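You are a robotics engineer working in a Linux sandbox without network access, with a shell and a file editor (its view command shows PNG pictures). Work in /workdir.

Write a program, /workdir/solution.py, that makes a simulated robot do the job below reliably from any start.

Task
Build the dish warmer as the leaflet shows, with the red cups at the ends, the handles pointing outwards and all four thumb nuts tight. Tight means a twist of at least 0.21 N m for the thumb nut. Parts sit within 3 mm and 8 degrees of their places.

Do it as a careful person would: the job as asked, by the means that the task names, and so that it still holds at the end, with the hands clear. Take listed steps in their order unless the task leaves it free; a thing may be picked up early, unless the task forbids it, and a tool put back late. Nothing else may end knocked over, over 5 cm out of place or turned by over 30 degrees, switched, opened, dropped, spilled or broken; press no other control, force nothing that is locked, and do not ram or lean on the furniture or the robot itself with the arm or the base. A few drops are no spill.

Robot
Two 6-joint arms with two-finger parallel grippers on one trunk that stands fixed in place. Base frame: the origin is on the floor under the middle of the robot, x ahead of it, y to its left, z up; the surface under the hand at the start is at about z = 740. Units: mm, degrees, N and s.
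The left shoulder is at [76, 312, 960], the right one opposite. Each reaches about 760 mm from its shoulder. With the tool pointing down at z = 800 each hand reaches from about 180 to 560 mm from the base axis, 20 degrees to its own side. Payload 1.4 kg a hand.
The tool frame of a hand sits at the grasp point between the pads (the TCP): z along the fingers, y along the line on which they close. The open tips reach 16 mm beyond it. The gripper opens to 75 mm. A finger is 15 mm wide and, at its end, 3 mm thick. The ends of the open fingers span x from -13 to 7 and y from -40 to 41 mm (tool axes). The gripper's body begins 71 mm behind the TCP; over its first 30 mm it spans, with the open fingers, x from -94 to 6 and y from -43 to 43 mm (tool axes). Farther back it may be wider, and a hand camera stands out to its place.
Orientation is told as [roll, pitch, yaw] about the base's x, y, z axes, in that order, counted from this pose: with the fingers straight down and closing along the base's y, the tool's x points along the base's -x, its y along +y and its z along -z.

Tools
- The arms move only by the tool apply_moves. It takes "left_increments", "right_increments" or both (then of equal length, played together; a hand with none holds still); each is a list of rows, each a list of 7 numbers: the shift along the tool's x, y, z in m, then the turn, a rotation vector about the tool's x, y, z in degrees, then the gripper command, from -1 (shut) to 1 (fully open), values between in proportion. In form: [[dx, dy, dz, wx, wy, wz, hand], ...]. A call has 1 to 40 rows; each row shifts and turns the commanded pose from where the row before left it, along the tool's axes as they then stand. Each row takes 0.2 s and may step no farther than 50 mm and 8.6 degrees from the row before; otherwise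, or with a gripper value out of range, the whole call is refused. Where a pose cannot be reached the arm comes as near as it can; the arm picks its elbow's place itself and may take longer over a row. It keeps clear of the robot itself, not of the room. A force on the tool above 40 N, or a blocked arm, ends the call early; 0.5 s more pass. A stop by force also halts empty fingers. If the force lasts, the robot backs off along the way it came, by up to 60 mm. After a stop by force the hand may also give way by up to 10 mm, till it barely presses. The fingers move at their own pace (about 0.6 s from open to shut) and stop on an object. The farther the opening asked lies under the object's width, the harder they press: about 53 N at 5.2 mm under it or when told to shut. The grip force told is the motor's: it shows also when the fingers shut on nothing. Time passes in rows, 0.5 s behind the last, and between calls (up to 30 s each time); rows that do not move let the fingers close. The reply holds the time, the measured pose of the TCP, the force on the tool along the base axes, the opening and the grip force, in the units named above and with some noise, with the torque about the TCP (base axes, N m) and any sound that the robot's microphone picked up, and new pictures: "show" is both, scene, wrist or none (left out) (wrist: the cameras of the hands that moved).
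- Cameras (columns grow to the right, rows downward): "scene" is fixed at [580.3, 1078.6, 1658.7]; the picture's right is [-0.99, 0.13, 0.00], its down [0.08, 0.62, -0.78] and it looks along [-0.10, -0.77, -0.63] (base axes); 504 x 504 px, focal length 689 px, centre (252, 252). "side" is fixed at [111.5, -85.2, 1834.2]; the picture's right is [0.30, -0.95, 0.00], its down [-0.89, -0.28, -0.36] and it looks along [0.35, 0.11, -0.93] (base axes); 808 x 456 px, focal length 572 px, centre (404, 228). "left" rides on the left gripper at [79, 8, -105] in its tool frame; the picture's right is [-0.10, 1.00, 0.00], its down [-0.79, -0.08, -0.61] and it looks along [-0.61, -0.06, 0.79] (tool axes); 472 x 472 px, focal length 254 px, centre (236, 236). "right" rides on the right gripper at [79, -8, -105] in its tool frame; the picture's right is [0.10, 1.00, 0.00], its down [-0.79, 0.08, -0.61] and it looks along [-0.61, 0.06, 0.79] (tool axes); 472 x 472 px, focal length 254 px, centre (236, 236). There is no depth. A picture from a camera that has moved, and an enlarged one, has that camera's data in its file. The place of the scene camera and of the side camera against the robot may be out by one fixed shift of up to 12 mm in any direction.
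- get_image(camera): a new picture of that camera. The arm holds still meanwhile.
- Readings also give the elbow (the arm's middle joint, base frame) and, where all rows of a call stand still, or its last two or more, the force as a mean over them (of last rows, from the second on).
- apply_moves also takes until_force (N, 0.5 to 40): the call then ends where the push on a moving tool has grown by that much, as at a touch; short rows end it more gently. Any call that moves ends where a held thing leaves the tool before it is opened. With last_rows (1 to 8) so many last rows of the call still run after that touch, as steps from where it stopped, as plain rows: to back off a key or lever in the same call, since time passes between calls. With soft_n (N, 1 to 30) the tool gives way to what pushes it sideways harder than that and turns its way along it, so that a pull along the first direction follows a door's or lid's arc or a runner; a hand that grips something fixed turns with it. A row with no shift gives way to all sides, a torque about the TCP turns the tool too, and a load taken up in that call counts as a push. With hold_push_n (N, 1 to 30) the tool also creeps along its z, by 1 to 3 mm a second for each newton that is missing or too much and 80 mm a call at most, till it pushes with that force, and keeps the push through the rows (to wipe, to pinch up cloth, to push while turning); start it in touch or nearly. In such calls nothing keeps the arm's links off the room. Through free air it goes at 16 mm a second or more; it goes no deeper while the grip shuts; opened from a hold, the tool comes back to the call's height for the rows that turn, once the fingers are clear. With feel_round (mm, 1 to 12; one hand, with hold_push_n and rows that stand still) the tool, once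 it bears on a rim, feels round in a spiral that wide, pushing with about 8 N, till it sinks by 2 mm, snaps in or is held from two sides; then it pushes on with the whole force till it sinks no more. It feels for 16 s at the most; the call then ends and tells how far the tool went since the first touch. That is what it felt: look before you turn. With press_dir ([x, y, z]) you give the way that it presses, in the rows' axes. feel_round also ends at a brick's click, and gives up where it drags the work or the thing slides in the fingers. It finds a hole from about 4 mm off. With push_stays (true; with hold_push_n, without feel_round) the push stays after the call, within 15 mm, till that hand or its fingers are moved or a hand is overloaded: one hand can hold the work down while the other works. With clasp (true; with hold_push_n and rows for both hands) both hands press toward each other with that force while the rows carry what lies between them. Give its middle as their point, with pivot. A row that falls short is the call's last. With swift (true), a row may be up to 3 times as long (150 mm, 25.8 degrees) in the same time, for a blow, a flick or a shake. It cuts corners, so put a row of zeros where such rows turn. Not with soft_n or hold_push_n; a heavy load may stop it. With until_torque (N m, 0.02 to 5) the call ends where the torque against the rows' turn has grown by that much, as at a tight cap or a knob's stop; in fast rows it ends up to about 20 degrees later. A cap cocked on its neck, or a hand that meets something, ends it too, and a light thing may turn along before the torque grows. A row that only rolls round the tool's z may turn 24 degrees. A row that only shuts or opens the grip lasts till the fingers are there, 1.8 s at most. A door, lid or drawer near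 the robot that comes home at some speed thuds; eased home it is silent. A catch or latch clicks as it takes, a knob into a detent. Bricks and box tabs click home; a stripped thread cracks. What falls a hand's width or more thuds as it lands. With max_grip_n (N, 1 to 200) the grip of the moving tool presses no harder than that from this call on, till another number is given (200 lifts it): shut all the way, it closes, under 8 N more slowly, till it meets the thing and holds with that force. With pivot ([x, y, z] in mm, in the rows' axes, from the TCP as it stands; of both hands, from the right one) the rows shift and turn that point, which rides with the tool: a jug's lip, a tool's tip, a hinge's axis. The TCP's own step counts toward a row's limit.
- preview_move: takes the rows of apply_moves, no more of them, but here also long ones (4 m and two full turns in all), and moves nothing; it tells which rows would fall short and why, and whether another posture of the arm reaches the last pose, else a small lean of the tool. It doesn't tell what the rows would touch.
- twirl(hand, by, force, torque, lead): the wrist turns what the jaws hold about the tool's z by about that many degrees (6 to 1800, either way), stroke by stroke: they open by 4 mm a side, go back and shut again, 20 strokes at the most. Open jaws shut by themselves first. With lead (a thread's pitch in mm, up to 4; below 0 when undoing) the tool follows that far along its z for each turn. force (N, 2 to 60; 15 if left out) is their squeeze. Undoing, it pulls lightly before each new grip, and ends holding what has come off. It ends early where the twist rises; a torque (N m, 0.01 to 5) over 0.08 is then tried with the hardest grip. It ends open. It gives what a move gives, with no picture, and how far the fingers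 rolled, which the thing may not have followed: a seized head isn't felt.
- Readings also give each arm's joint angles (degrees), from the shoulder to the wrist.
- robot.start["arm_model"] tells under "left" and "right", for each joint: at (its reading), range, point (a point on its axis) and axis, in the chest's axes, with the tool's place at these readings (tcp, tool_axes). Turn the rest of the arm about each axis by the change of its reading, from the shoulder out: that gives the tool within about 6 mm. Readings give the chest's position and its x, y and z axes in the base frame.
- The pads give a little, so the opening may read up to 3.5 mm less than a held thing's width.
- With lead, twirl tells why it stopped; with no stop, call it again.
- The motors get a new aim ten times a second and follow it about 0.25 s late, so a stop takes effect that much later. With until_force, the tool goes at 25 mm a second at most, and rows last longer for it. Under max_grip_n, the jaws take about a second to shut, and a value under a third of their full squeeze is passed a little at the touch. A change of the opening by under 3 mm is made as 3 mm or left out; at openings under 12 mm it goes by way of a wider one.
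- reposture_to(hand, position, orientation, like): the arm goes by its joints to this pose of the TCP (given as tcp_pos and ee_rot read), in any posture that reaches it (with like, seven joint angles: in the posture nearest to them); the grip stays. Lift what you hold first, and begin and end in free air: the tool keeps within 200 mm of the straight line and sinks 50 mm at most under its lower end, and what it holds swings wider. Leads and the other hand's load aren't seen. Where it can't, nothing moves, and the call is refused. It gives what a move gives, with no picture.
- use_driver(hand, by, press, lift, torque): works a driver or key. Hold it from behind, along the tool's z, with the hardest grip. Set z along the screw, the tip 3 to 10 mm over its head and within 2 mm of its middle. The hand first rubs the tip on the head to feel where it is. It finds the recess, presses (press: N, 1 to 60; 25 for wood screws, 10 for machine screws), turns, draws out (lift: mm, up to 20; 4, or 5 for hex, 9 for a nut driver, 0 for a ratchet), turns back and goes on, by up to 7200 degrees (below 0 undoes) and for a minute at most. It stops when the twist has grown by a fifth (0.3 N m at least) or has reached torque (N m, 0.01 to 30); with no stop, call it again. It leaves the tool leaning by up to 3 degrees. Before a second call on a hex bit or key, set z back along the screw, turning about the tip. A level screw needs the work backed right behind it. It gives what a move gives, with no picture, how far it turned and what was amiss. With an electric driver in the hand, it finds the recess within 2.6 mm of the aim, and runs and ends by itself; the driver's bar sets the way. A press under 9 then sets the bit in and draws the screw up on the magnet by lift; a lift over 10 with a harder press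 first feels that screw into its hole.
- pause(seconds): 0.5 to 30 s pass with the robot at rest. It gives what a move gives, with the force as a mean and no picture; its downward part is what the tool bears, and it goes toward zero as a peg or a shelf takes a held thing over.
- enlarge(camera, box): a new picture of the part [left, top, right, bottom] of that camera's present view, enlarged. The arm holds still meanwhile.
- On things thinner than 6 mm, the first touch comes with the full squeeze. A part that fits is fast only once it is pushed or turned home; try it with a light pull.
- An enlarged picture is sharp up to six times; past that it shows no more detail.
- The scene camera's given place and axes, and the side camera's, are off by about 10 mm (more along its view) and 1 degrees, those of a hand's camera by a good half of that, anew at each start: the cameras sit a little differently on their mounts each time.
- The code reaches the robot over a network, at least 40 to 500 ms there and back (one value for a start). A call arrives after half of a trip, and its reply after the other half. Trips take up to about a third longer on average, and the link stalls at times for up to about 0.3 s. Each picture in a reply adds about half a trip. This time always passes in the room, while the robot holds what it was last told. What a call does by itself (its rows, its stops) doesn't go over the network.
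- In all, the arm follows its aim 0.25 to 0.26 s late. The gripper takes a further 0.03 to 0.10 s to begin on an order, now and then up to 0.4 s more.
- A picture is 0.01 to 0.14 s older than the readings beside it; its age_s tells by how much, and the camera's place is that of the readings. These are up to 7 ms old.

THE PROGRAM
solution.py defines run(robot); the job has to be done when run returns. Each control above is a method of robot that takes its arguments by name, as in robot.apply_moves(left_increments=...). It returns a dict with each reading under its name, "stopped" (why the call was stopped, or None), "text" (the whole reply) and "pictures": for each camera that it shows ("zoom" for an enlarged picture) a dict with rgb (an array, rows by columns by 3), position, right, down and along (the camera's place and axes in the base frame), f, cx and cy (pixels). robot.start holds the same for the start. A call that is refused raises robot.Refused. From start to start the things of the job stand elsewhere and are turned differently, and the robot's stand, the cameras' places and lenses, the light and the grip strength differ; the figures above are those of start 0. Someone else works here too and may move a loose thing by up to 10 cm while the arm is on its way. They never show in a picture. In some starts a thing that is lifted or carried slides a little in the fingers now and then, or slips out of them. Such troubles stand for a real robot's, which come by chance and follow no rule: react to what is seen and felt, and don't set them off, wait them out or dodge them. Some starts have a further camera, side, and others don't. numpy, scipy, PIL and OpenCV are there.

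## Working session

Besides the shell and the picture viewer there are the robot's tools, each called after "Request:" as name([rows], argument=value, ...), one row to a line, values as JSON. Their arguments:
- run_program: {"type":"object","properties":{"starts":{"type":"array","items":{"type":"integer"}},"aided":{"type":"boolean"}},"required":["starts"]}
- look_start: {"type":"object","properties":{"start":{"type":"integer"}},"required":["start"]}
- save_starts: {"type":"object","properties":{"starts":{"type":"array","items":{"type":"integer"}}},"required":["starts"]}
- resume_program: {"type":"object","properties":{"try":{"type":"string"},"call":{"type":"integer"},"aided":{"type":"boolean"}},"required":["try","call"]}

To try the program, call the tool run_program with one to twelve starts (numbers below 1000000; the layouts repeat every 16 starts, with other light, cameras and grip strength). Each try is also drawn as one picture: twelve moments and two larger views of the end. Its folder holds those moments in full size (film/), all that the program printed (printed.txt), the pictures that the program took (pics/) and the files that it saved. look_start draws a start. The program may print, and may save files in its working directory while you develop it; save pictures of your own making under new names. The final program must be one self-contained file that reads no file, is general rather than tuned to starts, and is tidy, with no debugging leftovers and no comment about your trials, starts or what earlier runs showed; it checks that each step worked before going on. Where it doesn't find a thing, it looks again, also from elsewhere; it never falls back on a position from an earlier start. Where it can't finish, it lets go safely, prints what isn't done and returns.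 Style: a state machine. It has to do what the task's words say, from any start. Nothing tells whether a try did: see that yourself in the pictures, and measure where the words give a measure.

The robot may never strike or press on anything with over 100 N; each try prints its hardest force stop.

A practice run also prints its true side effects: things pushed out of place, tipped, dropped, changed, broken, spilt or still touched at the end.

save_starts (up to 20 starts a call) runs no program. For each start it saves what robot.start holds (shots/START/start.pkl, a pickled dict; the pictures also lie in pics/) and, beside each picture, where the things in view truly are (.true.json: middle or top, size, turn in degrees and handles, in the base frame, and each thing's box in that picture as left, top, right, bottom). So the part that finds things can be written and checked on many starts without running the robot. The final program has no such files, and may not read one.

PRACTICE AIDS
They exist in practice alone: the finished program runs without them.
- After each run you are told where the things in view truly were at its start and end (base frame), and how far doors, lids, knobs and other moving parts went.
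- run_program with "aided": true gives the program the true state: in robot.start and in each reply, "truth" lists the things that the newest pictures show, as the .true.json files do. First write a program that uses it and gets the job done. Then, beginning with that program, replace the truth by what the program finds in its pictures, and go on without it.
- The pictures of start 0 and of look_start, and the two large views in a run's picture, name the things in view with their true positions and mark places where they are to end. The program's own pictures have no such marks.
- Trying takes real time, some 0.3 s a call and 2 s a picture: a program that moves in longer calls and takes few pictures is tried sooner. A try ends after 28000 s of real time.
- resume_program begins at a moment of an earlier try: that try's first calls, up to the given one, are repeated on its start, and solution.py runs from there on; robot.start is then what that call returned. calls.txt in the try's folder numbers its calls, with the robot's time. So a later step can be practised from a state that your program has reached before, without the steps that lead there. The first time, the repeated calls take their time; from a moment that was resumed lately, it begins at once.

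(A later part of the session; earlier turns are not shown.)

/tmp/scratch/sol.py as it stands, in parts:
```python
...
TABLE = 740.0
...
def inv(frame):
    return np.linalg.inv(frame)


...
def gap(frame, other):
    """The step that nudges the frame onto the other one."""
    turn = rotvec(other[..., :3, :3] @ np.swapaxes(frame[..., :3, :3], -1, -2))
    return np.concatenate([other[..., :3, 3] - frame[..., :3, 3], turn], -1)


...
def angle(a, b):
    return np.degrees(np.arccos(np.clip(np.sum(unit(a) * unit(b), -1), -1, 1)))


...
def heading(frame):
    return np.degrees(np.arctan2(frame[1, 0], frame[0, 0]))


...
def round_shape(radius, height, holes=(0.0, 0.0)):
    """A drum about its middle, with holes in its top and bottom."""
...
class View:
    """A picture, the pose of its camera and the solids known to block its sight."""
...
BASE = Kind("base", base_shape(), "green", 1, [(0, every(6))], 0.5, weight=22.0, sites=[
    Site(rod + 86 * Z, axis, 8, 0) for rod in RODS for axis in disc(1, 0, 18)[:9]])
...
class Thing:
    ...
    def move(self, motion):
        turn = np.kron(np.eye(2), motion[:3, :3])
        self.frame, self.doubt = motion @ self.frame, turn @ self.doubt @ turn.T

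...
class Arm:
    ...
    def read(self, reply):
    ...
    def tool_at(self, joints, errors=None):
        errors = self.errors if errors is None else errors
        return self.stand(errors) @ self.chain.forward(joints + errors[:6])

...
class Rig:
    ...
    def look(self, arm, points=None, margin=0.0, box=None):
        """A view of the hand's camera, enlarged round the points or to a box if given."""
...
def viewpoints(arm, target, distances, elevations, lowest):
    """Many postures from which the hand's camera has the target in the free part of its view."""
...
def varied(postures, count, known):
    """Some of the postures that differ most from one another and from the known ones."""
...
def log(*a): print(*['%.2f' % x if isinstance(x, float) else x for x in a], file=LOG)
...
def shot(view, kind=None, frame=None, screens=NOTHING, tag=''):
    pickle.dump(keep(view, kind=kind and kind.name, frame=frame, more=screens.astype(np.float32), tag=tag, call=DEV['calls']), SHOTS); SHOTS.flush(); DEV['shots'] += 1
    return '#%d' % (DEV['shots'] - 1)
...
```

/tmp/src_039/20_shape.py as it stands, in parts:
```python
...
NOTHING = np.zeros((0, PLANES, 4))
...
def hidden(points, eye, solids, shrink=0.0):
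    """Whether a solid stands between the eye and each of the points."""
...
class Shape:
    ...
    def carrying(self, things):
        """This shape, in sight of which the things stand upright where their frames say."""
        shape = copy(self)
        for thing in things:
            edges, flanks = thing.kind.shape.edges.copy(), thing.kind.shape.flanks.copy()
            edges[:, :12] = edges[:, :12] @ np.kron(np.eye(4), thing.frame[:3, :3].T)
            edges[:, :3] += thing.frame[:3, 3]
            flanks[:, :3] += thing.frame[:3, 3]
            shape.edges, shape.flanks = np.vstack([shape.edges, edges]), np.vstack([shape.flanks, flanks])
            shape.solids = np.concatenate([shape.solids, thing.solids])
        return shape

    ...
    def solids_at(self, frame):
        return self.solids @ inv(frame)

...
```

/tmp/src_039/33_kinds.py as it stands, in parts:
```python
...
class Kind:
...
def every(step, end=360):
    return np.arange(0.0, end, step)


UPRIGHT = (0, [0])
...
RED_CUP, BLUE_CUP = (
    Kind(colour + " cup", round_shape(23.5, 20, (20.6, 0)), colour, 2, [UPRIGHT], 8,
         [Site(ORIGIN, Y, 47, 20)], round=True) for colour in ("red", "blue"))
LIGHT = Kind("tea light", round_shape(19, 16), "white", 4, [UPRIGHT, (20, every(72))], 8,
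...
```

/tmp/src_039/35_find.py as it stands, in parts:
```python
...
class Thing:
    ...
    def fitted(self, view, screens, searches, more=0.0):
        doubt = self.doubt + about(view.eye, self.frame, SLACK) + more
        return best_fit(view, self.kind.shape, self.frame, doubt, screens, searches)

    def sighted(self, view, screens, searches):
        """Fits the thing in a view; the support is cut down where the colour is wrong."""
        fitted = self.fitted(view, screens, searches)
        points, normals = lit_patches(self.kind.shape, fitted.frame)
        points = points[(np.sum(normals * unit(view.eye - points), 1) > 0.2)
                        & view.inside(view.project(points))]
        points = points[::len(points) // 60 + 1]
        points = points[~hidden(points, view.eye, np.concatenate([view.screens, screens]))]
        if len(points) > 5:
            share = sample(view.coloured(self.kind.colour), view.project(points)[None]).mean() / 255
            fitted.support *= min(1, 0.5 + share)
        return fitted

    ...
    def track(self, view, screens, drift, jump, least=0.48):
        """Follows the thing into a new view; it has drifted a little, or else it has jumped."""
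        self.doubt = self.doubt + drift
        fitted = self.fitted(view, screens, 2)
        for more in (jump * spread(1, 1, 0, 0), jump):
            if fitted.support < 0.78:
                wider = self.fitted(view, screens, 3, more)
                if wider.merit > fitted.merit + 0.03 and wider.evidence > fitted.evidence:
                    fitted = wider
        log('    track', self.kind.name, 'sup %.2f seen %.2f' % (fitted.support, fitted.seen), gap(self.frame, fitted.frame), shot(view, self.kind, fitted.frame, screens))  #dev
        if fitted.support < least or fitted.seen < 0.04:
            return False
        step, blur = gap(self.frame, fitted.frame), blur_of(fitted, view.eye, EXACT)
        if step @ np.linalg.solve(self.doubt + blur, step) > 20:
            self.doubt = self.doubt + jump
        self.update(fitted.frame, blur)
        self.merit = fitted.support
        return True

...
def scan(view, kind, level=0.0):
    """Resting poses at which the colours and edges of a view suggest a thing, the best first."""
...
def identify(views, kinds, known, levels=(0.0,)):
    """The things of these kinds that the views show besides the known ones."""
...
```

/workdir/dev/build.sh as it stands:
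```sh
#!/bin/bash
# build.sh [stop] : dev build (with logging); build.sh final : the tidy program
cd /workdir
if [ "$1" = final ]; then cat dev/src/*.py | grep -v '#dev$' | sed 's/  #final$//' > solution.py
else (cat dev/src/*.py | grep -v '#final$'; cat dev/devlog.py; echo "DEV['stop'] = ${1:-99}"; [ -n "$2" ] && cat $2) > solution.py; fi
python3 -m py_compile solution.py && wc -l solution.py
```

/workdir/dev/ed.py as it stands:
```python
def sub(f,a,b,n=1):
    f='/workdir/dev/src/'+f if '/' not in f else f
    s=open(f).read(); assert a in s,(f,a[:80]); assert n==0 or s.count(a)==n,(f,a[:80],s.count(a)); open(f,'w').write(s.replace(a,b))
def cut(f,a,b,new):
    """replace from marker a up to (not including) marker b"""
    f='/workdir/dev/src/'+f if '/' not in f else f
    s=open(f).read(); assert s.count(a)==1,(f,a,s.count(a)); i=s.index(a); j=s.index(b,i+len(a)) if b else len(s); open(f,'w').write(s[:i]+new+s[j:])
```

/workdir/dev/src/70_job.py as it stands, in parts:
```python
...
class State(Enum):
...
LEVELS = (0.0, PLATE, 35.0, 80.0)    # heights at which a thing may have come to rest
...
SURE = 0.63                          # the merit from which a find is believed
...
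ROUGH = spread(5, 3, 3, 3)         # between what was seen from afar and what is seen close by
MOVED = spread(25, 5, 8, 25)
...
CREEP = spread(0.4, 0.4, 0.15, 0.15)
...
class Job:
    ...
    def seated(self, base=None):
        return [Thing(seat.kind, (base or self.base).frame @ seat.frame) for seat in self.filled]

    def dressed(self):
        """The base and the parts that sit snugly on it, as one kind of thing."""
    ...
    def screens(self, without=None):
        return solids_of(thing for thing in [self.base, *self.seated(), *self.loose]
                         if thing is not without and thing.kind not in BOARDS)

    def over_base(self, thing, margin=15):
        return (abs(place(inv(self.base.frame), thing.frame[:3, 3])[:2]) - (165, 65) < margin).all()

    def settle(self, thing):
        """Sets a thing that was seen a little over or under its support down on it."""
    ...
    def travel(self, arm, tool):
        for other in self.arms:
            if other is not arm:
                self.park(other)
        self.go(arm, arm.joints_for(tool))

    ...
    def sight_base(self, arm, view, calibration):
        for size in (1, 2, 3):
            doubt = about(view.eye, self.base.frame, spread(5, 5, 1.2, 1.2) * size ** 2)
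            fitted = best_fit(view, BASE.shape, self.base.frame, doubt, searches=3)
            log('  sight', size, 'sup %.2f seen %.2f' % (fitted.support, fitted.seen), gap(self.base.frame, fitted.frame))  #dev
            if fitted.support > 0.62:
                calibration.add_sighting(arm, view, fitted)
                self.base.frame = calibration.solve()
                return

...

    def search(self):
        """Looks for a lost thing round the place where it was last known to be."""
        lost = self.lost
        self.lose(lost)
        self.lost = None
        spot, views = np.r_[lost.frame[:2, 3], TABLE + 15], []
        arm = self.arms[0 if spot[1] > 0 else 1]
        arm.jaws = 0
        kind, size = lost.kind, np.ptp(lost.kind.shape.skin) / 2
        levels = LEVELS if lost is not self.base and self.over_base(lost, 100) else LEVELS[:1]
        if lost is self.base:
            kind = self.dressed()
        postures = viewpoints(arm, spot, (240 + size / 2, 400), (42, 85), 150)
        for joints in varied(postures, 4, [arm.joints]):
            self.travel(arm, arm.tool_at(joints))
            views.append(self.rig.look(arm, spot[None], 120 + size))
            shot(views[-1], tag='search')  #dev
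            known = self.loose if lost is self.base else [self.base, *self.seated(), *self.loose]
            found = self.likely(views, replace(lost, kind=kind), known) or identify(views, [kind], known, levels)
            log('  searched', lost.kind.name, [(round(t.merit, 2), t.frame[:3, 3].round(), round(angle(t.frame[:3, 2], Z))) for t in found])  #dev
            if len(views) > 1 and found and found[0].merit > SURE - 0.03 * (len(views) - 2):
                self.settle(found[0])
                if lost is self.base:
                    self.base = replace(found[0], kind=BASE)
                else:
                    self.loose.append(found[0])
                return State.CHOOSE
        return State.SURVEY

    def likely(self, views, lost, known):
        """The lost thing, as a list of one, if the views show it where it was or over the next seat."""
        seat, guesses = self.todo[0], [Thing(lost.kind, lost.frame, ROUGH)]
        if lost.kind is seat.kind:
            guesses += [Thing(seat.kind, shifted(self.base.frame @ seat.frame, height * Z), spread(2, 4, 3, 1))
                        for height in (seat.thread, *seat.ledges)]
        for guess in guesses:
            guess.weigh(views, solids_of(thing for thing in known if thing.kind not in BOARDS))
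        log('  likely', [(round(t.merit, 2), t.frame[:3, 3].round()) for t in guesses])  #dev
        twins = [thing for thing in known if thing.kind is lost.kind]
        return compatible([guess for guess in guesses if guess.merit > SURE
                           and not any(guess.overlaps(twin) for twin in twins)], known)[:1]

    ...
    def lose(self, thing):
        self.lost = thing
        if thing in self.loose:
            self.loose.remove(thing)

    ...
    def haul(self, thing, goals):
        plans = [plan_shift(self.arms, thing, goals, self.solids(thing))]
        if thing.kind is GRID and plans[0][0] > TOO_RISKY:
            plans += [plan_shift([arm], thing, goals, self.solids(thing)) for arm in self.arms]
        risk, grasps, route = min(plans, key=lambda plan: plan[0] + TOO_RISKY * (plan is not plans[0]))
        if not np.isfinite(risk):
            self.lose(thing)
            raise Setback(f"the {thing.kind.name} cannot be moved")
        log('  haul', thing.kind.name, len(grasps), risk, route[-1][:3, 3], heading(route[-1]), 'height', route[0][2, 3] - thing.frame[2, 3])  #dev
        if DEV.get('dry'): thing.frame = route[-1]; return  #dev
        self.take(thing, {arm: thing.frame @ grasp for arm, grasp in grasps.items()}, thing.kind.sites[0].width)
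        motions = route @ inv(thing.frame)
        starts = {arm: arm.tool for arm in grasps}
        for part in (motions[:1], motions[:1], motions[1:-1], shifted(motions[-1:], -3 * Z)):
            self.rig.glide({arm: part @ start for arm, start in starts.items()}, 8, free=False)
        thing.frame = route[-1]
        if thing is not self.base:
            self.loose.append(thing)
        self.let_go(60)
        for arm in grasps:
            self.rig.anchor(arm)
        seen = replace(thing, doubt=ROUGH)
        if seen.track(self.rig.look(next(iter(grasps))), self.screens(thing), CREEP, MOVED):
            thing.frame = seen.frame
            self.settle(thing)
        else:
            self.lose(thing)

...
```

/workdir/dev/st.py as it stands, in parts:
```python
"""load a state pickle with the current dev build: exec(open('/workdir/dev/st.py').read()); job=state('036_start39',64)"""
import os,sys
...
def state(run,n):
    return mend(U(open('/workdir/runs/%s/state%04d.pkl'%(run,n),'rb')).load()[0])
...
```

View /tmp/v.png

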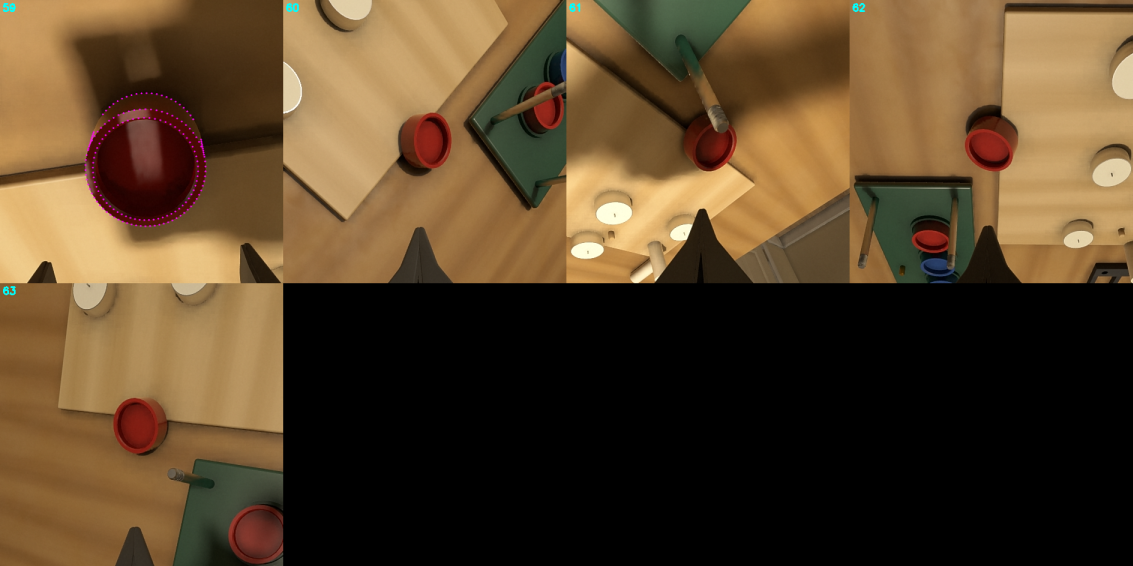

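```bash
cd /workdir; cat > /tmp/e.py <<'EOF'
exec(open('/workdir/dev/ed.py').read())
sub('33_kinds.py','''    Kind(colour + " cup", round_shape(23.5, 20, (20.6, 0)), colour, 2, [UPRIGHT], 8,
''','''    Kind(colour + " cup", round_shape(23.5, 20, (20.6, 0)), colour, 2, [UPRIGHT, (15, every(72))], 8,
''')
sub('35_find.py','''        if fitted.support < least or fitted.seen < 0.04:''','''        if fitted.support < least or fitted.evidence < 15:''')
sub('35_find.py',"""'sup %.2f seen %.2f' % (fitted.support, fitted.seen), gap""","""'sup %.2f seen %.2f ev %.0f' % (fitted.support, fitted.seen, fitted.evidence), gap""")
sub('35_find.py','''        points = points[~hidden(points, view.eye, np.concatenate([view.screens, screens]))]
''','''        points = points[~hidden(points, view.eye, np.concatenate([view.screens, screens]))]
        if self.kind.weight:
            points = points[~hidden(points, view.eye, self.kind.shape.solids_at(fitted.frame), 1.3)]
''')
sub('20_shape.py','''        shape = copy(self)
''','''        shape = copy(self)
        shape.patches = self.patches
''')
sub('70_job.py','''self.screens(thing), CREEP, MOVED):
            thing.frame = seen.frame''','''self.screens(thing), CREEP, MOVED, least=0.65):
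            thing.frame = seen.frame''')
EOF
python3 /tmp/e.py; cat > /tmp/t.py <<'EOF'
exec(open('/workdir/dev/st.py').read())
def shots(run):
    f=open('/workdir/runs/%s/shots.pkl'%run,'rb'); out=[]
    try:
        while True: out.append(pickle.load(f))
    except EOFError: return out
def mk(s): return View(dict(rgb=cv2.imdecode(s['rgb'],1),f=s['f'],cx=s['cx'],cy=s['cy']),s['camera'],s['screens'])
globals()['log']=print
job=state('039_start100',168); S=shots('039_start100'); V=[mk(S[k]) for k in range(60,64)]
known=[job.base,*job.seated(),*job.loose]
for n in range(1,5): print([(round(t.merit,2),t.frame[:3,3].round(),round(angle(t.frame[:3,2],Z))) for t in identify(V[:n],[RED_CUP],known,LEVELS)])
for run,call,ks in (('039_start102',290,(131,132,133)),('039_start97',374,(184,185))):
    job=state(run,call); S=shots(run); V=[mk(S[k]) for k in ks]; kind=job.dressed()
    for n in range(1,len(V)+1):
        job.likely(V[:n],replace(job.base,kind=kind),job.loose)
        print('ident',[(round(t.merit,2),t.frame[:3,3].round(),round(heading(t.frame))) for t in identify(V[:n],[kind],job.loose)])
    for v in V:
        f=Thing(kind,job.base.frame,ROUGH).fitted(v,NOTHING,1); g=Thing(kind,job.base.frame,ROUGH).sighted(v,NOTHING,1); print('  sup',f.support,g.support,f.seen,[ (gap(job.base.frame,fr).round()) for fr in scan(v,kind)[:3]])
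EOF
python3 /tmp/t.py
```

```text
[(np.float64(0.68), array([409., 225., 754.]), 16)]
[(np.float64(0.65), array([409., 227., 755.]), 16)]
[(np.float64(0.7), array([409., 226., 755.]), 16)]
[(np.float64(0.72), array([409., 227., 755.]), 16)]
  likely [(np.float64(0.58), array([331.,  -4., 739.]))]
ident []
  likely [(np.float64(0.62), array([331.,  -3., 739.]))]
ident []
  likely [(np.float64(0.65), array([330.,  -3., 739.]))]
ident []
  sup 0.7366193525867462 0.6736228094542043 1.0 [array([ 5., -2., -0., -0., -0.,  1.]), array([  4., -62.,  -0.,  -0.,  -0.,   1.]), array([  23.,   -6.,   -0.,   -0.,    0., -179.])]
  sup 0.6747183065057117 0.6695671972048046 0.9801671482814047 [array([   2., -123.,   -0.,   -0.,   -0.,    1.]), array([ -2., -59.,  -0.,  -0.,  -0.,   1.]), array([  28.,  -59.,   -0.,   -0.,    0., -179.])]
  sup 0.7444844473644253 0.7438757454117785 0.8678617773110785 [array([ 4.,  3., -0., -0., -0.,  1.]), array([-1., 60., -0., -0., -0.,  1.]), array([  27.,   61.,   -0.,   -0.,    0., -179.])]
  likely [(np.float64(0.59), array([336.,   3., 741.]))]
ident []
  likely [(np.float64(0.65), array([336.,   2., 741.]))]
ident []
  sup 0.7042018133882372 0.7042018133882372 0.9257440565552509 [array([-2., -5.,  0., -0.,  0., -0.]), array([ 5., 61.,  0., -0.,  0., -0.]), array([ 22.,  -5.,   0.,  -0.,  -0., 180.])]
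  sup 0.744351509674422 0.744351509674422 0.9330199189235359 [array([ 4., -1.,  0., -0.,  0., -0.]), array([ 29.,  -8.,   0.,  -0.,  -0., 180.]), array([ 27., -63.,   0.,  -0.,  -0., 174.])]
```

```bash
cd /workdir; cat > /tmp/e.py <<'EOF'
exec(open('/workdir/dev/ed.py').read())
cut('70_job.py','    def search(self):','    def likely(self','''    def search(self):
        """Looks for a lost thing round the place where it was last known to be."""
        lost = self.lost
        self.lose(lost)
        self.lost = None
        if lost is self.base:
            riders = [thing for thing in self.loose if self.over_base(thing, 0)]
            found = self.look_for(replace(lost, kind=self.dressed()), LEVELS[:1],
                                  [thing for thing in self.loose if thing not in riders])
            if found:
                self.base = replace(found, kind=BASE)
                for thing in riders:
                    thing.move(found.frame @ inv(lost.frame))
        else:
            found = self.look_for(lost, LEVELS if self.over_base(lost, 100) else LEVELS[:1],
                                  [self.base, *self.seated(), *self.loose])
            self.loose += [found] if found else []
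        return State.CHOOSE if found else State.SURVEY

    def look_for(self, lost, levels, known):
        """The lost thing as up to four views from different sides show it, or None."""
        spot, size, views = np.r_[lost.frame[:2, 3], TABLE + 15], np.ptp(lost.kind.shape.skin) / 2, []
        arm = self.arms[0 if spot[1] > 0 else 1]
        arm.jaws = 0
        postures = viewpoints(arm, spot, (240 + size / 2, 400), (42, 85), 150)
        for joints in varied(postures, 4, [arm.joints]):
            self.travel(arm, arm.tool_at(joints))
            views.append(self.rig.look(arm, spot[None], 120 + size))
            shot(views[-1], tag='search')  #dev
            found = self.likely(views, lost, known) or identify(views, [lost.kind], known, levels)
            log('  searched', lost.kind.name, [(round(t.merit, 2), t.frame[:3, 3].round(), round(angle(t.frame[:3, 2], Z))) for t in found])  #dev
            if len(views) > 1 and found and found[0].merit > SURE - 0.03 * (len(views) - 2):
                self.settle(found[0])
                return found[0]
        return None

''')
EOF
python3 /tmp/e.py; cat >> /tmp/t.py <<'EOF'
for run,call,ks in (('039_start102',290,(131,132,133)),('039_start97',374,(184,185))):
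    job=state(run,call); S=shots(run); V=[mk(S[k]) for k in ks]; kind=job.dressed()
    for n in range(1,len(V)+1):
        print('ident2',[(round(t.merit,2),t.frame[:3,3].round(),round(heading(t.frame))) for t in identify(V[:n],[kind],[t for t in job.loose if not job.over_base(t,0)])])
EOF
python3 /tmp/t.py | grep ident2; dev/build.sh; rm -rf /tmp/src_040; cp -r dev/src /tmp/src_040
```

```text
ident2 [(np.float64(0.58), array([331.,  -4., 739.]), -91)]
ident2 [(np.float64(0.62), array([331.,  -4., 739.]), -91)]
ident2 [(np.float64(0.65), array([331.,  -3., 739.]), -91)]
ident2 [(np.float64(0.55), array([335.,  -1., 739.]), -90)]
ident2 [(np.float64(0.65), array([337.,   2., 740.]), -90)]
2461 solution.py
```

Request:
run_program(starts=[109,110,111,112,117,119,120,121,122,124])

```text
start 109: the program ran to its end; ended at 1891 s after 942 calls; force stops 0; side effects: none; picture: runs/040_start109/film.png
truly, at the start (base frame, mm): warmer base middle [474.0, -11.0, 792.0], turned -90.0 degrees; top grid middle [651.0, -10.0, 746.0], turned -92.0 degrees; candle cup middle [380.0, 360.0, 750.0], turned -56.0 degrees; tea light middle [536.0, 440.0, 756.0], turned -90.0 degrees; candle cup middle [424.0, 463.0, 756.0], turned 20.0 degrees; tea light middle [536.0, 370.0, 756.0], turned -90.0 degrees; candle cup middle [464.0, 230.0, 758.0], turned -90.0 degrees; tea light middle [508.0, 309.0, 756.0], turned -167.0 degrees; candle cup middle [399.0, 265.0, 750.0], turned -2.0 degrees; tea light middle [536.0, 230.0, 756.0], turned -90.0 degrees; china pillar middle [594.0, 412.0, 775.0], turned -89.0 degrees; china pillar middle [466.0, 388.0, 775.0], turned -165.0 degrees; china pillar middle [667.0, 287.0, 749.0], turned 87.0 degrees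; china pillar middle [609.0, 206.0, 775.0], turned -160.0 degrees; wooden handle middle [558.0, -236.0, 756.0], turned -90.0 degrees; wooden handle middle [558.0, -329.0, 756.0], turned -90.0 degrees
truly, at the end (base frame, mm): warmer base middle [352.0, 0.0, 792.0], turned -90.0 degrees; top grid middle [351.0, 0.0, 815.0], turned -90.0 degrees; candle cup middle [365.0, 90.0, 764.0], turned 159.0 degrees; tea light middle [362.0, -90.0, 774.0], turned -169.0 degrees; candle cup middle [364.0, -30.0, 764.0], turned -101.0 degrees; tea light middle [364.0, -30.0, 774.0], turned 52.0 degrees; candle cup middle [364.0, 30.0, 764.0], turned 49.0 degrees; tea light middle [365.0, 91.0, 774.0], turned -33.0 degrees; candle cup middle [363.0, -90.0, 764.0], turned 63.0 degrees; tea light middle [364.0, 29.0, 774.0], turned 76.0 degrees; china pillar middle [307.0, 146.0, 781.0], turned 124.0 degrees; china pillar middle [397.0, 145.0, 781.0], turned 157.0 degrees; china pillar middle [306.0, -145.0, 781.0], turned -52.0 degrees; china pillar middle [397.0, -145.0, 781.0], turned 154.0 degrees; wooden handle middle [352.0, -164.0, 829.0], turned -90.0 degrees; wooden handle middle [354.0, 165.0, 829.0], turned 90.0 degrees
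The dish warmer is built, and its four nuts are tight.

start 110: the program ran to its end; ended at 1948 s after 879 calls; force stops 0; side effects: none; picture: runs/040_start110/film.png
truly, at the start (base frame, mm): warmer base middle [469.0, -46.0, 792.0], turned -86.0 degrees; top grid middle [640.0, -57.0, 746.0], turned -85.0 degrees; candle cup middle [367.0, 294.0, 750.0], turned 32.0 degrees; tea light middle [530.0, 431.0, 754.0], turned 152.0 degrees; candle cup middle [423.0, 390.0, 756.0], turned 70.0 degrees; tea light middle [550.0, 327.0, 756.0], turned 97.0 degrees; candle cup middle [393.0, 198.0, 750.0], turned -57.0 degrees; tea light middle [536.0, 250.0, 756.0], turned -90.0 degrees; candle cup middle [464.0, 250.0, 758.0], turned -90.0 degrees; tea light middle [560.0, 191.0, 756.0], turned -39.0 degrees; china pillar middle [593.0, 390.0, 775.0], turned -90.0 degrees; china pillar middle [616.0, 342.0, 775.0], turned 173.0 degrees; china pillar middle [637.0, 195.0, 767.0], turned 115.0 degrees; china pillar middle [616.0, 154.0, 775.0], turned -137.0 degrees; wooden handle middle [563.0, -284.0, 756.0], turned -91.0 degrees; wooden handle middle [561.0, -377.0, 756.0], turned -91.0 degrees
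truly, at the end (base frame, mm): warmer base middle [353.0, -4.0, 792.0], turned -89.0 degrees; top grid middle [352.0, -4.0, 815.0], turned -89.0 degrees; candle cup middle [364.0, 87.0, 764.0], turned -98.0 degrees; tea light middle [368.0, -94.0, 774.0], turned 32.0 degrees; candle cup middle [366.0, -33.0, 764.0], turned -78.0 degrees; tea light middle [365.0, 25.0, 774.0], turned -114.0 degrees; candle cup middle [365.0, 26.0, 764.0], turned 111.0 degrees; tea light middle [364.0, 87.0, 774.0], turned -108.0 degrees; candle cup middle [367.0, -94.0, 764.0], turned -125.0 degrees; tea light middle [367.0, -33.0, 774.0], turned -69.0 degrees; china pillar middle [395.0, 142.0, 781.0], turned -47.0 degrees; china pillar middle [304.0, 140.0, 781.0], turned -132.0 degrees; china pillar middle [311.0, -150.0, 781.0], turned 65.0 degrees; china pillar middle [401.0, -148.0, 781.0], turned -166.0 degrees; wooden handle middle [356.0, -169.0, 829.0], turned -89.0 degrees; wooden handle middle [349.0, 161.0, 829.0], turned 91.0 degrees
The dish warmer is built, and its four nuts are tight.

start 111: the program ran to its end; ended at 1834 s after 917 calls; force stops 0; side effects: none; picture: runs/040_start111/film.png
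truly, at the start (base frame, mm): warmer base middle [491.0, -52.0, 792.0], turned -88.0 degrees; top grid middle [647.0, -48.0, 746.0], turned -92.0 degrees; candle cup middle [464.0, 320.0, 758.0], turned -90.0 degrees; tea light middle [530.0, 433.0, 754.0], turned 75.0 degrees; candle cup middle [442.0, 434.0, 756.0], turned -152.0 degrees; tea light middle [561.0, 332.0, 756.0], turned 47.0 degrees; candle cup middle [396.0, 167.0, 750.0], turned -125.0 degrees; tea light middle [536.0, 250.0, 756.0], turned -90.0 degrees; candle cup middle [393.0, 249.0, 750.0], turned -108.0 degrees; tea light middle [536.0, 194.0, 756.0], turned -4.0 degrees; china pillar middle [664.0, 343.0, 749.0], turned -95.0 degrees; china pillar middle [527.0, 383.0, 775.0], turned 3.0 degrees; china pillar middle [645.0, 273.0, 767.0], turned 58.0 degrees; china pillar middle [642.0, 169.0, 767.0], turned -138.0 degrees; wooden handle middle [599.0, -268.0, 756.0], turned 88.0 degrees; wooden handle middle [601.0, -388.0, 756.0], turned 82.0 degrees
truly, at the end (base frame, mm): warmer base middle [340.0, 12.0, 792.0], turned -89.0 degrees; top grid middle [339.0, 13.0, 815.0], turned -88.0 degrees; candle cup middle [350.0, 103.0, 764.0], turned -111.0 degrees; tea light middle [355.0, -77.0, 774.0], turned -35.0 degrees; candle cup middle [353.0, -17.0, 764.0], turned 145.0 degrees; tea light middle [354.0, -18.0, 774.0], turned 0.0 degrees; candle cup middle [352.0, 43.0, 764.0], turned 71.0 degrees; tea light middle [349.0, 103.0, 774.0], turned 168.0 degrees; candle cup middle [354.0, -77.0, 764.0], turned 148.0 degrees; tea light middle [351.0, 43.0, 774.0], turned -15.0 degrees; china pillar middle [299.0, -134.0, 781.0], turned 38.0 degrees; china pillar middle [381.0, 158.0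, 781.0], turned -168.0 degrees; china pillar middle [291.0, 156.0, 781.0], turned 117.0 degrees; china pillar middle [389.0, -132.0, 781.0], turned -164.0 degrees; wooden handle middle [345.0, -153.0, 829.0], turned -89.0 degrees; wooden handle middle [336.0, 177.0, 829.0], turned 91.0 degrees
The dish warmer is built, and its four nuts are tight.

start 112: the program ran to its end; ended at 1833 s after 953 calls; force stops 0; side effects: none; picture: runs/040_start112/film.png
truly, at the start (base frame, mm): warmer base middle [407.0, 44.0, 792.0], turned -9.0 degrees; top grid middle [653.0, 0.0, 746.0], turned -90.0 degrees; candle cup middle [464.0, 370.0, 758.0], turned -90.0 degrees; tea light middle [536.0, 440.0, 756.0], turned -90.0 degrees; candle cup middle [464.0, 440.0, 758.0], turned -90.0 degrees; tea light middle [569.0, 370.0, 756.0], turned -145.0 degrees; candle cup middle [415.0, 232.0, 754.0], turned -157.0 degrees; tea light middle [574.0, 285.0, 756.0], turned 91.0 degrees; candle cup middle [386.0, 304.0, 750.0], turned -173.0 degrees; tea light middle [536.0, 230.0, 756.0], turned -90.0 degrees; china pillar middle [584.0, 468.0, 775.0], turned -62.0 degrees; china pillar middle [663.0, 387.0, 749.0], turned -93.0 degrees; china pillar middle [644.0, 345.0, 767.0], turned 155.0 degrees; china pillar middle [656.0, 210.0, 749.0], turned -88.0 degrees; wooden handle middle [547.0, -238.0, 756.0], turned -88.0 degrees; wooden handle middle [561.0, -345.0, 756.0], turned 73.0 degrees
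truly, at the end (base frame, mm): warmer base middle [355.0, -7.0, 792.0], turned 90.0 degrees; top grid middle [354.0, -7.0, 815.0], turned -90.0 degrees; candle cup middle [343.0, -96.0, 764.0], turned 41.0 degrees; tea light middle [343.0, -36.0, 774.0], turned -151.0 degrees; candle cup middle [342.0, -37.0, 764.0], turned -139.0 degrees; tea light middle [343.0, 82.0, 774.0], turned -114.0 degrees; candle cup middle [343.0, 24.0, 764.0], turned -112.0 degrees; tea light middle [343.0, 24.0, 774.0], turned 55.0 degrees; candle cup middle [343.0, 83.0, 764.0], turned 128.0 degrees; tea light middle [343.0, -96.0, 774.0], turned 60.0 degrees; china pillar middle [310.0, -152.0, 781.0], turned -150.0 degrees; china pillar middle [400.0, 138.0, 781.0], turned 59.0 degrees; china pillar middle [399.0, -152.0, 781.0], turned 109.0 degrees; china pillar middle [309.0, 138.0, 781.0], turned 34.0 degrees; wooden handle middle [355.0, -171.0, 829.0], turned -90.0 degrees; wooden handle middle [354.0, 158.0, 829.0], turned 90.0 degrees
The dish warmer is built, and its four nuts are tight.

start 117: the program ran to its end; ended at 1765 s after 930 calls; force stops 0; side effects: none; picture: runs/040_start117/film.png
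truly, at the start (base frame, mm): warmer base middle [452.0, 79.0, 792.0], turned -3.0 degrees; top grid middle [703.0, 0.0, 746.0], turned -90.0 degrees; candle cup middle [514.0, 370.0, 758.0], turned -90.0 degrees; tea light middle [586.0, 440.0, 756.0], turned -90.0 degrees; candle cup middle [514.0, 440.0, 758.0], turned -90.0 degrees; tea light middle [586.0, 370.0, 756.0], turned -90.0 degrees; candle cup middle [514.0, 230.0, 758.0], turned -90.0 degrees; tea light middle [586.0, 300.0, 756.0], turned -90.0 degrees; candle cup middle [514.0, 300.0, 758.0], turned -90.0 degrees; tea light middle [586.0, 230.0, 756.0], turned -90.0 degrees; china pillar middle [668.0, 519.0, 749.0], turned -6.0 degrees; china pillar middle [636.0, 382.0, 775.0], turned -51.0 degrees; china pillar middle [661.0, 322.0, 775.0], turned 100.0 degrees; china pillar middle [636.0, 183.0, 767.0], turned 160.0 degrees; wooden handle middle [594.0, -235.0, 756.0], turned -86.0 degrees; wooden handle middle [679.0, -368.0, 755.0], turned -28.0 degrees
truly, at the end (base frame, mm): warmer base middle [347.0, 3.0, 792.0], turned 92.0 degrees; top grid middle [346.0, 4.0, 815.0], turned -88.0 degrees; candle cup middle [332.0, 94.0, 764.0], turned -104.0 degrees; tea light middle [331.0, 93.0, 774.0], turned -73.0 degrees; candle cup middle [335.0, 32.0, 764.0], turned -167.0 degrees; tea light middle [335.0, -26.0, 774.0], turned -175.0 degrees; candle cup middle [335.0, -27.0, 764.0], turned 62.0 degrees; tea light middle [338.0, -88.0, 774.0], turned -150.0 degrees; candle cup middle [337.0, -87.0, 764.0], turned -153.0 degrees; tea light middle [335.0, 32.0, 774.0], turned -71.0 degrees; china pillar middle [387.0, 149.0, 781.0], turned -99.0 degrees; china pillar middle [297.0, 147.0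, 781.0], turned -15.0 degrees; china pillar middle [397.0, -140.0, 781.0], turned 16.0 degrees; china pillar middle [307.0, -142.0, 781.0], turned 101.0 degrees; wooden handle middle [341.0, 168.0, 829.0], turned 92.0 degrees; wooden handle middle [352.0, -161.0, 829.0], turned -88.0 degrees
The dish warmer is built, and its four nuts are tight.

start 119: the program ran to its end; ended at 292 s after 181 calls; force stops 0; side effects: none; picture: runs/040_start119/film.png
truly, at the start (base frame, mm): warmer base middle [497.0, -152.0, 792.0], turned -89.0 degrees; top grid middle [653.0, -150.0, 746.0], turned -90.0 degrees; candle cup middle [372.0, 207.0, 750.0], turned -34.0 degrees; tea light middle [536.0, 290.0, 756.0], turned -90.0 degrees; candle cup middle [455.0, 337.0, 755.0], turned -174.0 degrees; tea light middle [473.0, 273.0, 756.0], turned 89.0 degrees; candle cup middle [387.0, 102.0, 750.0], turned 170.0 degrees; tea light middle [536.0, 150.0, 756.0], turned -90.0 degrees; candle cup middle [459.0, 132.0, 758.0], turned -33.0 degrees; tea light middle [543.0, 83.0, 756.0], turned 152.0 degrees; china pillar middle [579.0, 260.0, 775.0], turned 172.0 degrees; china pillar middle [516.0, 202.0, 775.0], turned 109.0 degrees; china pillar middle [654.0, 195.0, 767.0], turned 45.0 degrees; china pillar middle [643.0, 114.0, 767.0], turned 26.0 degrees; wooden handle middle [558.0, -386.0, 756.0], turned -90.0 degrees; wooden handle middle [633.0, -530.0, 755.0], turned 16.0 degrees
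truly, at the end (base frame, mm): warmer base middle [497.0, -152.0, 792.0], turned -89.0 degrees; top grid middle [653.0, -150.0, 746.0], turned -90.0 degrees; candle cup middle [372.0, 207.0, 750.0], turned -34.0 degrees; tea light middle [536.0, 290.0, 756.0], turned -90.0 degrees; candle cup middle [455.0, 337.0, 755.0], turned -174.0 degrees; tea light middle [473.0, 273.0, 756.0], turned 89.0 degrees; candle cup middle [387.0, 102.0, 750.0], turned 170.0 degrees; tea light middle [536.0, 150.0, 756.0], turned -90.0 degrees; candle cup middle [459.0, 132.0, 758.0], turned -33.0 degrees; tea light middle [543.0, 83.0, 756.0], turned 152.0 degrees; china pillar middle [579.0, 260.0, 775.0], turned 172.0 degrees; china pillar middle [516.0, 202.0, 775.0], turned 109.0 degrees; china pillar middle [654.0, 195.0, 767.0], turned 45.0 degrees; china pillar middle [643.0, 114.0, 767.0], turned 26.0 degrees; wooden handle middle [558.0, -386.0, 756.0], turned -90.0 degrees; wooden handle middle [633.0, -530.0, 755.0], turned 16.0 degrees
Not done: red cup, blue cup, blue cup, red cup, tea light, tea light, tea light, tea light, snuffer, pillar, pillar, pillar, pillar, grid, handle, handle, thumb nut, thumb nut, thumb nut, thumb nut

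start 120: the program ran to its end; ended at 1942 s after 928 calls; force stops 0; side effects: none; picture: runs/040_start120/film.png
truly, at the start (base frame, mm): warmer base middle [477.0, -139.0, 792.0], turned -90.0 degrees; top grid middle [643.0, -166.0, 746.0], turned -85.0 degrees; candle cup middle [389.0, 219.0, 750.0], turned 175.0 degrees; tea light middle [536.0, 290.0, 756.0], turned -90.0 degrees; candle cup middle [464.0, 290.0, 758.0], turned -90.0 degrees; tea light middle [536.0, 220.0, 756.0], turned -90.0 degrees; candle cup middle [464.0, 80.0, 758.0], turned -90.0 degrees; tea light middle [536.0, 150.0, 756.0], turned -90.0 degrees; candle cup middle [387.0, 129.0, 750.0], turned -137.0 degrees; tea light middle [536.0, 80.0, 756.0], turned -90.0 degrees; china pillar middle [593.0, 290.0, 775.0], turned -90.0 degrees; china pillar middle [582.0, 255.0, 775.0], turned 86.0 degrees; china pillar middle [601.0, 198.0, 775.0], turned 156.0 degrees; china pillar middle [667.0, 71.0, 749.0], turned 94.0 degrees; wooden handle middle [560.0, -389.0, 756.0], turned -87.0 degrees; wooden handle middle [566.0, -482.0, 756.0], turned -87.0 degrees
truly, at the end (base frame, mm): warmer base middle [344.0, 10.0, 792.0], turned -85.0 degrees; top grid middle [344.0, 10.0, 815.0], turned -86.0 degrees; candle cup middle [349.0, 101.0, 764.0], turned 26.0 degrees; tea light middle [349.0, 100.0, 774.0], turned 41.0 degrees; candle cup middle [354.0, 42.0, 764.0], turned 41.0 degrees; tea light middle [353.0, 41.0, 774.0], turned -114.0 degrees; candle cup middle [358.0, -20.0, 764.0], turned 53.0 degrees; tea light middle [359.0, -20.0, 774.0], turned -126.0 degrees; candle cup middle [363.0, -78.0, 764.0], turned -167.0 degrees; tea light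 middle [364.0, -78.0, 774.0], turned -120.0 degrees; china pillar middle [400.0, -131.0, 781.0], turned -138.0 degrees; china pillar middle [287.0, 151.0, 781.0], turned 126.0 degrees; china pillar middle [377.0, 159.0, 781.0], turned -153.0 degrees; china pillar middle [310.0, -137.0, 781.0], turned -153.0 degrees; wooden handle middle [357.0, -154.0, 829.0], turned -85.0 degrees; wooden handle middle [330.0, 174.0, 829.0], turned 94.0 degrees
The dish warmer is built, and its four nuts are tight.

start 121: the program ran to its end; ended at 2070 s after 940 calls; force stops 0; side effects: none; picture: runs/040_start121/film.png
truly, at the start (base frame, mm): warmer base middle [494.0, -43.0, 792.0], turned -93.0 degrees; top grid middle [659.0, -46.0, 746.0], turned -89.0 degrees; candle cup middle [365.0, 229.0, 750.0], turned 76.0 degrees; tea light middle [631.0, 346.0, 754.0], turned -8.0 degrees; candle cup middle [479.0, 412.0, 758.0], turned -123.0 degrees; tea light middle [536.0, 320.0, 756.0], turned -90.0 degrees; candle cup middle [449.0, 182.0, 758.0], turned 154.0 degrees; tea light middle [642.0, 286.0, 748.0], turned 71.0 degrees; candle cup middle [464.0, 250.0, 758.0], turned -90.0 degrees; tea light middle [561.0, 197.0, 756.0], turned -126.0 degrees; china pillar middle [585.0, 421.0, 775.0], turned -65.0 degrees; china pillar middle [580.0, 371.0, 775.0], turned -13.0 degrees; china pillar middle [643.0, 199.0, 767.0], turned -122.0 degrees; china pillar middle [541.0, 251.0, 775.0], turned 62.0 degrees; wooden handle middle [578.0, -280.0, 756.0], turned 70.0 degrees; wooden handle middle [558.0, -378.0, 756.0], turned -90.0 degrees
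truly, at the end (base frame, mm): warmer base middle [332.0, -8.0, 792.0], turned -91.0 degrees; top grid middle [331.0, -7.0, 815.0], turned -91.0 degrees; candle cup middle [347.0, 82.0, 764.0], turned 65.0 degrees; tea light middle [342.0, -98.0, 774.0], turned -48.0 degrees; candle cup middle [343.0, -37.0, 764.0], turned 176.0 degrees; tea light middle [347.0, 82.0, 774.0], turned -114.0 degrees; candle cup middle [345.0, 22.0, 764.0], turned -52.0 degrees; tea light middle [343.0, -38.0, 774.0], turned 35.0 degrees; candle cup middle [342.0, -99.0, 764.0], turned -150.0 degrees; tea light middle [345.0, 22.0, 774.0], turned 33.0 degrees; china pillar middle [372.0, -153.0, 781.0], turned -132.0 degrees; china pillar middle [290.0, 139.0, 781.0], turned -150.0 degrees; china pillar middle [283.0, -152.0, 781.0], turned 166.0 degrees; china pillar middle [380.0, 136.0, 781.0], turned -122.0 degrees; wooden handle middle [335.0, 158.0, 829.0], turned 88.0 degrees; wooden handle middle [327.0, -172.0, 829.0], turned -91.0 degrees
The dish warmer is built, and its four nuts are tight.

start 122: the program ran to its end; ended at 2193 s after 1189 calls; force stops 0; side effects: cr napkin was pushed out of place; picture: runs/040_start122/film.png
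truly, at the start (base frame, mm): warmer base middle [497.0, -1.0, 792.0], turned -91.0 degrees; top grid middle [651.0, -14.0, 746.0], turned -94.0 degrees; candle cup middle [348.0, 285.0, 750.0], turned 8.0 degrees; tea light middle [536.0, 440.0, 756.0], turned -90.0 degrees; candle cup middle [458.0, 408.0, 758.0], turned 91.0 degrees; tea light middle [563.0, 373.0, 756.0], turned -84.0 degrees; candle cup middle [420.0, 212.0, 755.0], turned 172.0 degrees; tea light middle [536.0, 300.0, 756.0], turned -90.0 degrees; candle cup middle [464.0, 300.0, 758.0], turned -90.0 degrees; tea light middle [536.0, 230.0, 756.0], turned -90.0 degrees; china pillar middle [611.0, 416.0, 775.0], turned 119.0 degrees; china pillar middle [661.0, 365.0, 749.0], turned 88.0 degrees; china pillar middle [614.0, 301.0, 775.0], turned 84.0 degrees; china pillar middle [669.0, 227.0, 749.0], turned -84.0 degrees; wooden handle middle [542.0, -235.0, 756.0], turned 87.0 degrees; wooden handle middle [558.0, -329.0, 756.0], turned -90.0 degrees
truly, at the end (base frame, mm): warmer base middle [356.0, 3.0, 792.0], turned -90.0 degrees; top grid middle [356.0, 2.0, 815.0], turned -90.0 degrees; candle cup middle [369.0, -88.0, 764.0], turned 65.0 degrees; tea light middle [369.0, -29.0, 774.0], turned -154.0 degrees; candle cup middle [368.0, 33.0, 764.0], turned 38.0 degrees; tea light middle [369.0, -87.0, 774.0], turned -149.0 degrees; candle cup middle [369.0, -28.0, 764.0], turned -46.0 degrees; tea light middle [369.0, 94.0, 774.0], turned 53.0 degrees; candle cup middle [369.0, 93.0, 764.0], turned -119.0 degrees; tea light middle [367.0, 33.0, 774.0], turned 68.0 degrees; china pillar middle [311.0, 147.0, 781.0], turned 158.0 degrees; china pillar middle [401.0, -142.0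, 781.0], turned 174.0 degrees; china pillar middle [401.0, 148.0, 781.0], turned 140.0 degrees; china pillar middle [312.0, -142.0, 781.0], turned -94.0 degrees; wooden handle middle [355.0, 168.0, 829.0], turned 90.0 degrees; wooden handle middle [358.0, -162.0, 829.0], turned -90.0 degrees
Not done: thumb nut

start 124: the program ran to its end; ended at 1911 s after 991 calls; force stops 0; side effects: none; picture: runs/040_start124/film.png
truly, at the start (base frame, mm): warmer base middle [404.0, 38.0, 792.0], turned -17.0 degrees; top grid middle [653.0, 50.0, 746.0], turned -90.0 degrees; candle cup middle [373.0, 428.0, 750.0], turned -101.0 degrees; tea light middle [575.0, 530.0, 755.0], turned 180.0 degrees; candle cup middle [470.0, 536.0, 756.0], turned -97.0 degrees; tea light middle [536.0, 420.0, 756.0], turned -90.0 degrees; candle cup middle [395.0, 324.0, 750.0], turned 162.0 degrees; tea light middle [537.0, 318.0, 756.0], turned 40.0 degrees; candle cup middle [464.0, 350.0, 758.0], turned -90.0 degrees; tea light middle [736.0, 375.0, 748.0], turned -117.0 degrees; china pillar middle [582.0, 477.0, 775.0], turned -29.0 degrees; china pillar middle [593.0, 420.0, 775.0], turned -90.0 degrees; china pillar middle [639.0, 269.0, 767.0], turned -132.0 degrees; china pillar middle [554.0, 232.0, 767.0], turned 7.0 degrees; wooden handle middle [558.0, -185.0, 756.0], turned -90.0 degrees; wooden handle middle [558.0, -278.0, 756.0], turned -90.0 degrees
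truly, at the end (base frame, mm): warmer base middle [347.0, 34.0, 792.0], turned -93.0 degrees; top grid middle [347.0, 34.0, 815.0], turned -93.0 degrees; candle cup middle [356.0, -56.0, 764.0], turned -60.0 degrees; tea light middle [358.0, 4.0, 774.0], turned 151.0 degrees; candle cup middle [358.0, 4.0, 764.0], turned 155.0 degrees; tea light middle [361.0, 64.0, 774.0], turned 29.0 degrees; candle cup middle [361.0, 64.0, 764.0], turned 64.0 degrees; tea light middle [365.0, 125.0, 774.0], turned 26.0 degrees; candle cup middle [364.0, 124.0, 764.0], turned -109.0 degrees; tea light middle [356.0, -56.0, 774.0], turned 100.0 degrees; china pillar middle [296.0, -108.0, 781.0], turned -120.0 degrees; china pillar middle [309.0, 180.0, 781.0], turned -84.0 degrees; china pillar middle [386.0, -112.0, 781.0], turned -180.0 degrees; china pillar middle [398.0, 177.0, 781.0], turned -21.0 degrees; wooden handle middle [355.0, 199.0, 829.0], turned 87.0 degrees; wooden handle middle [340.0, -130.0, 829.0], turned -93.0 degrees
The dish warmer is built, and its four nuts are tight.
```

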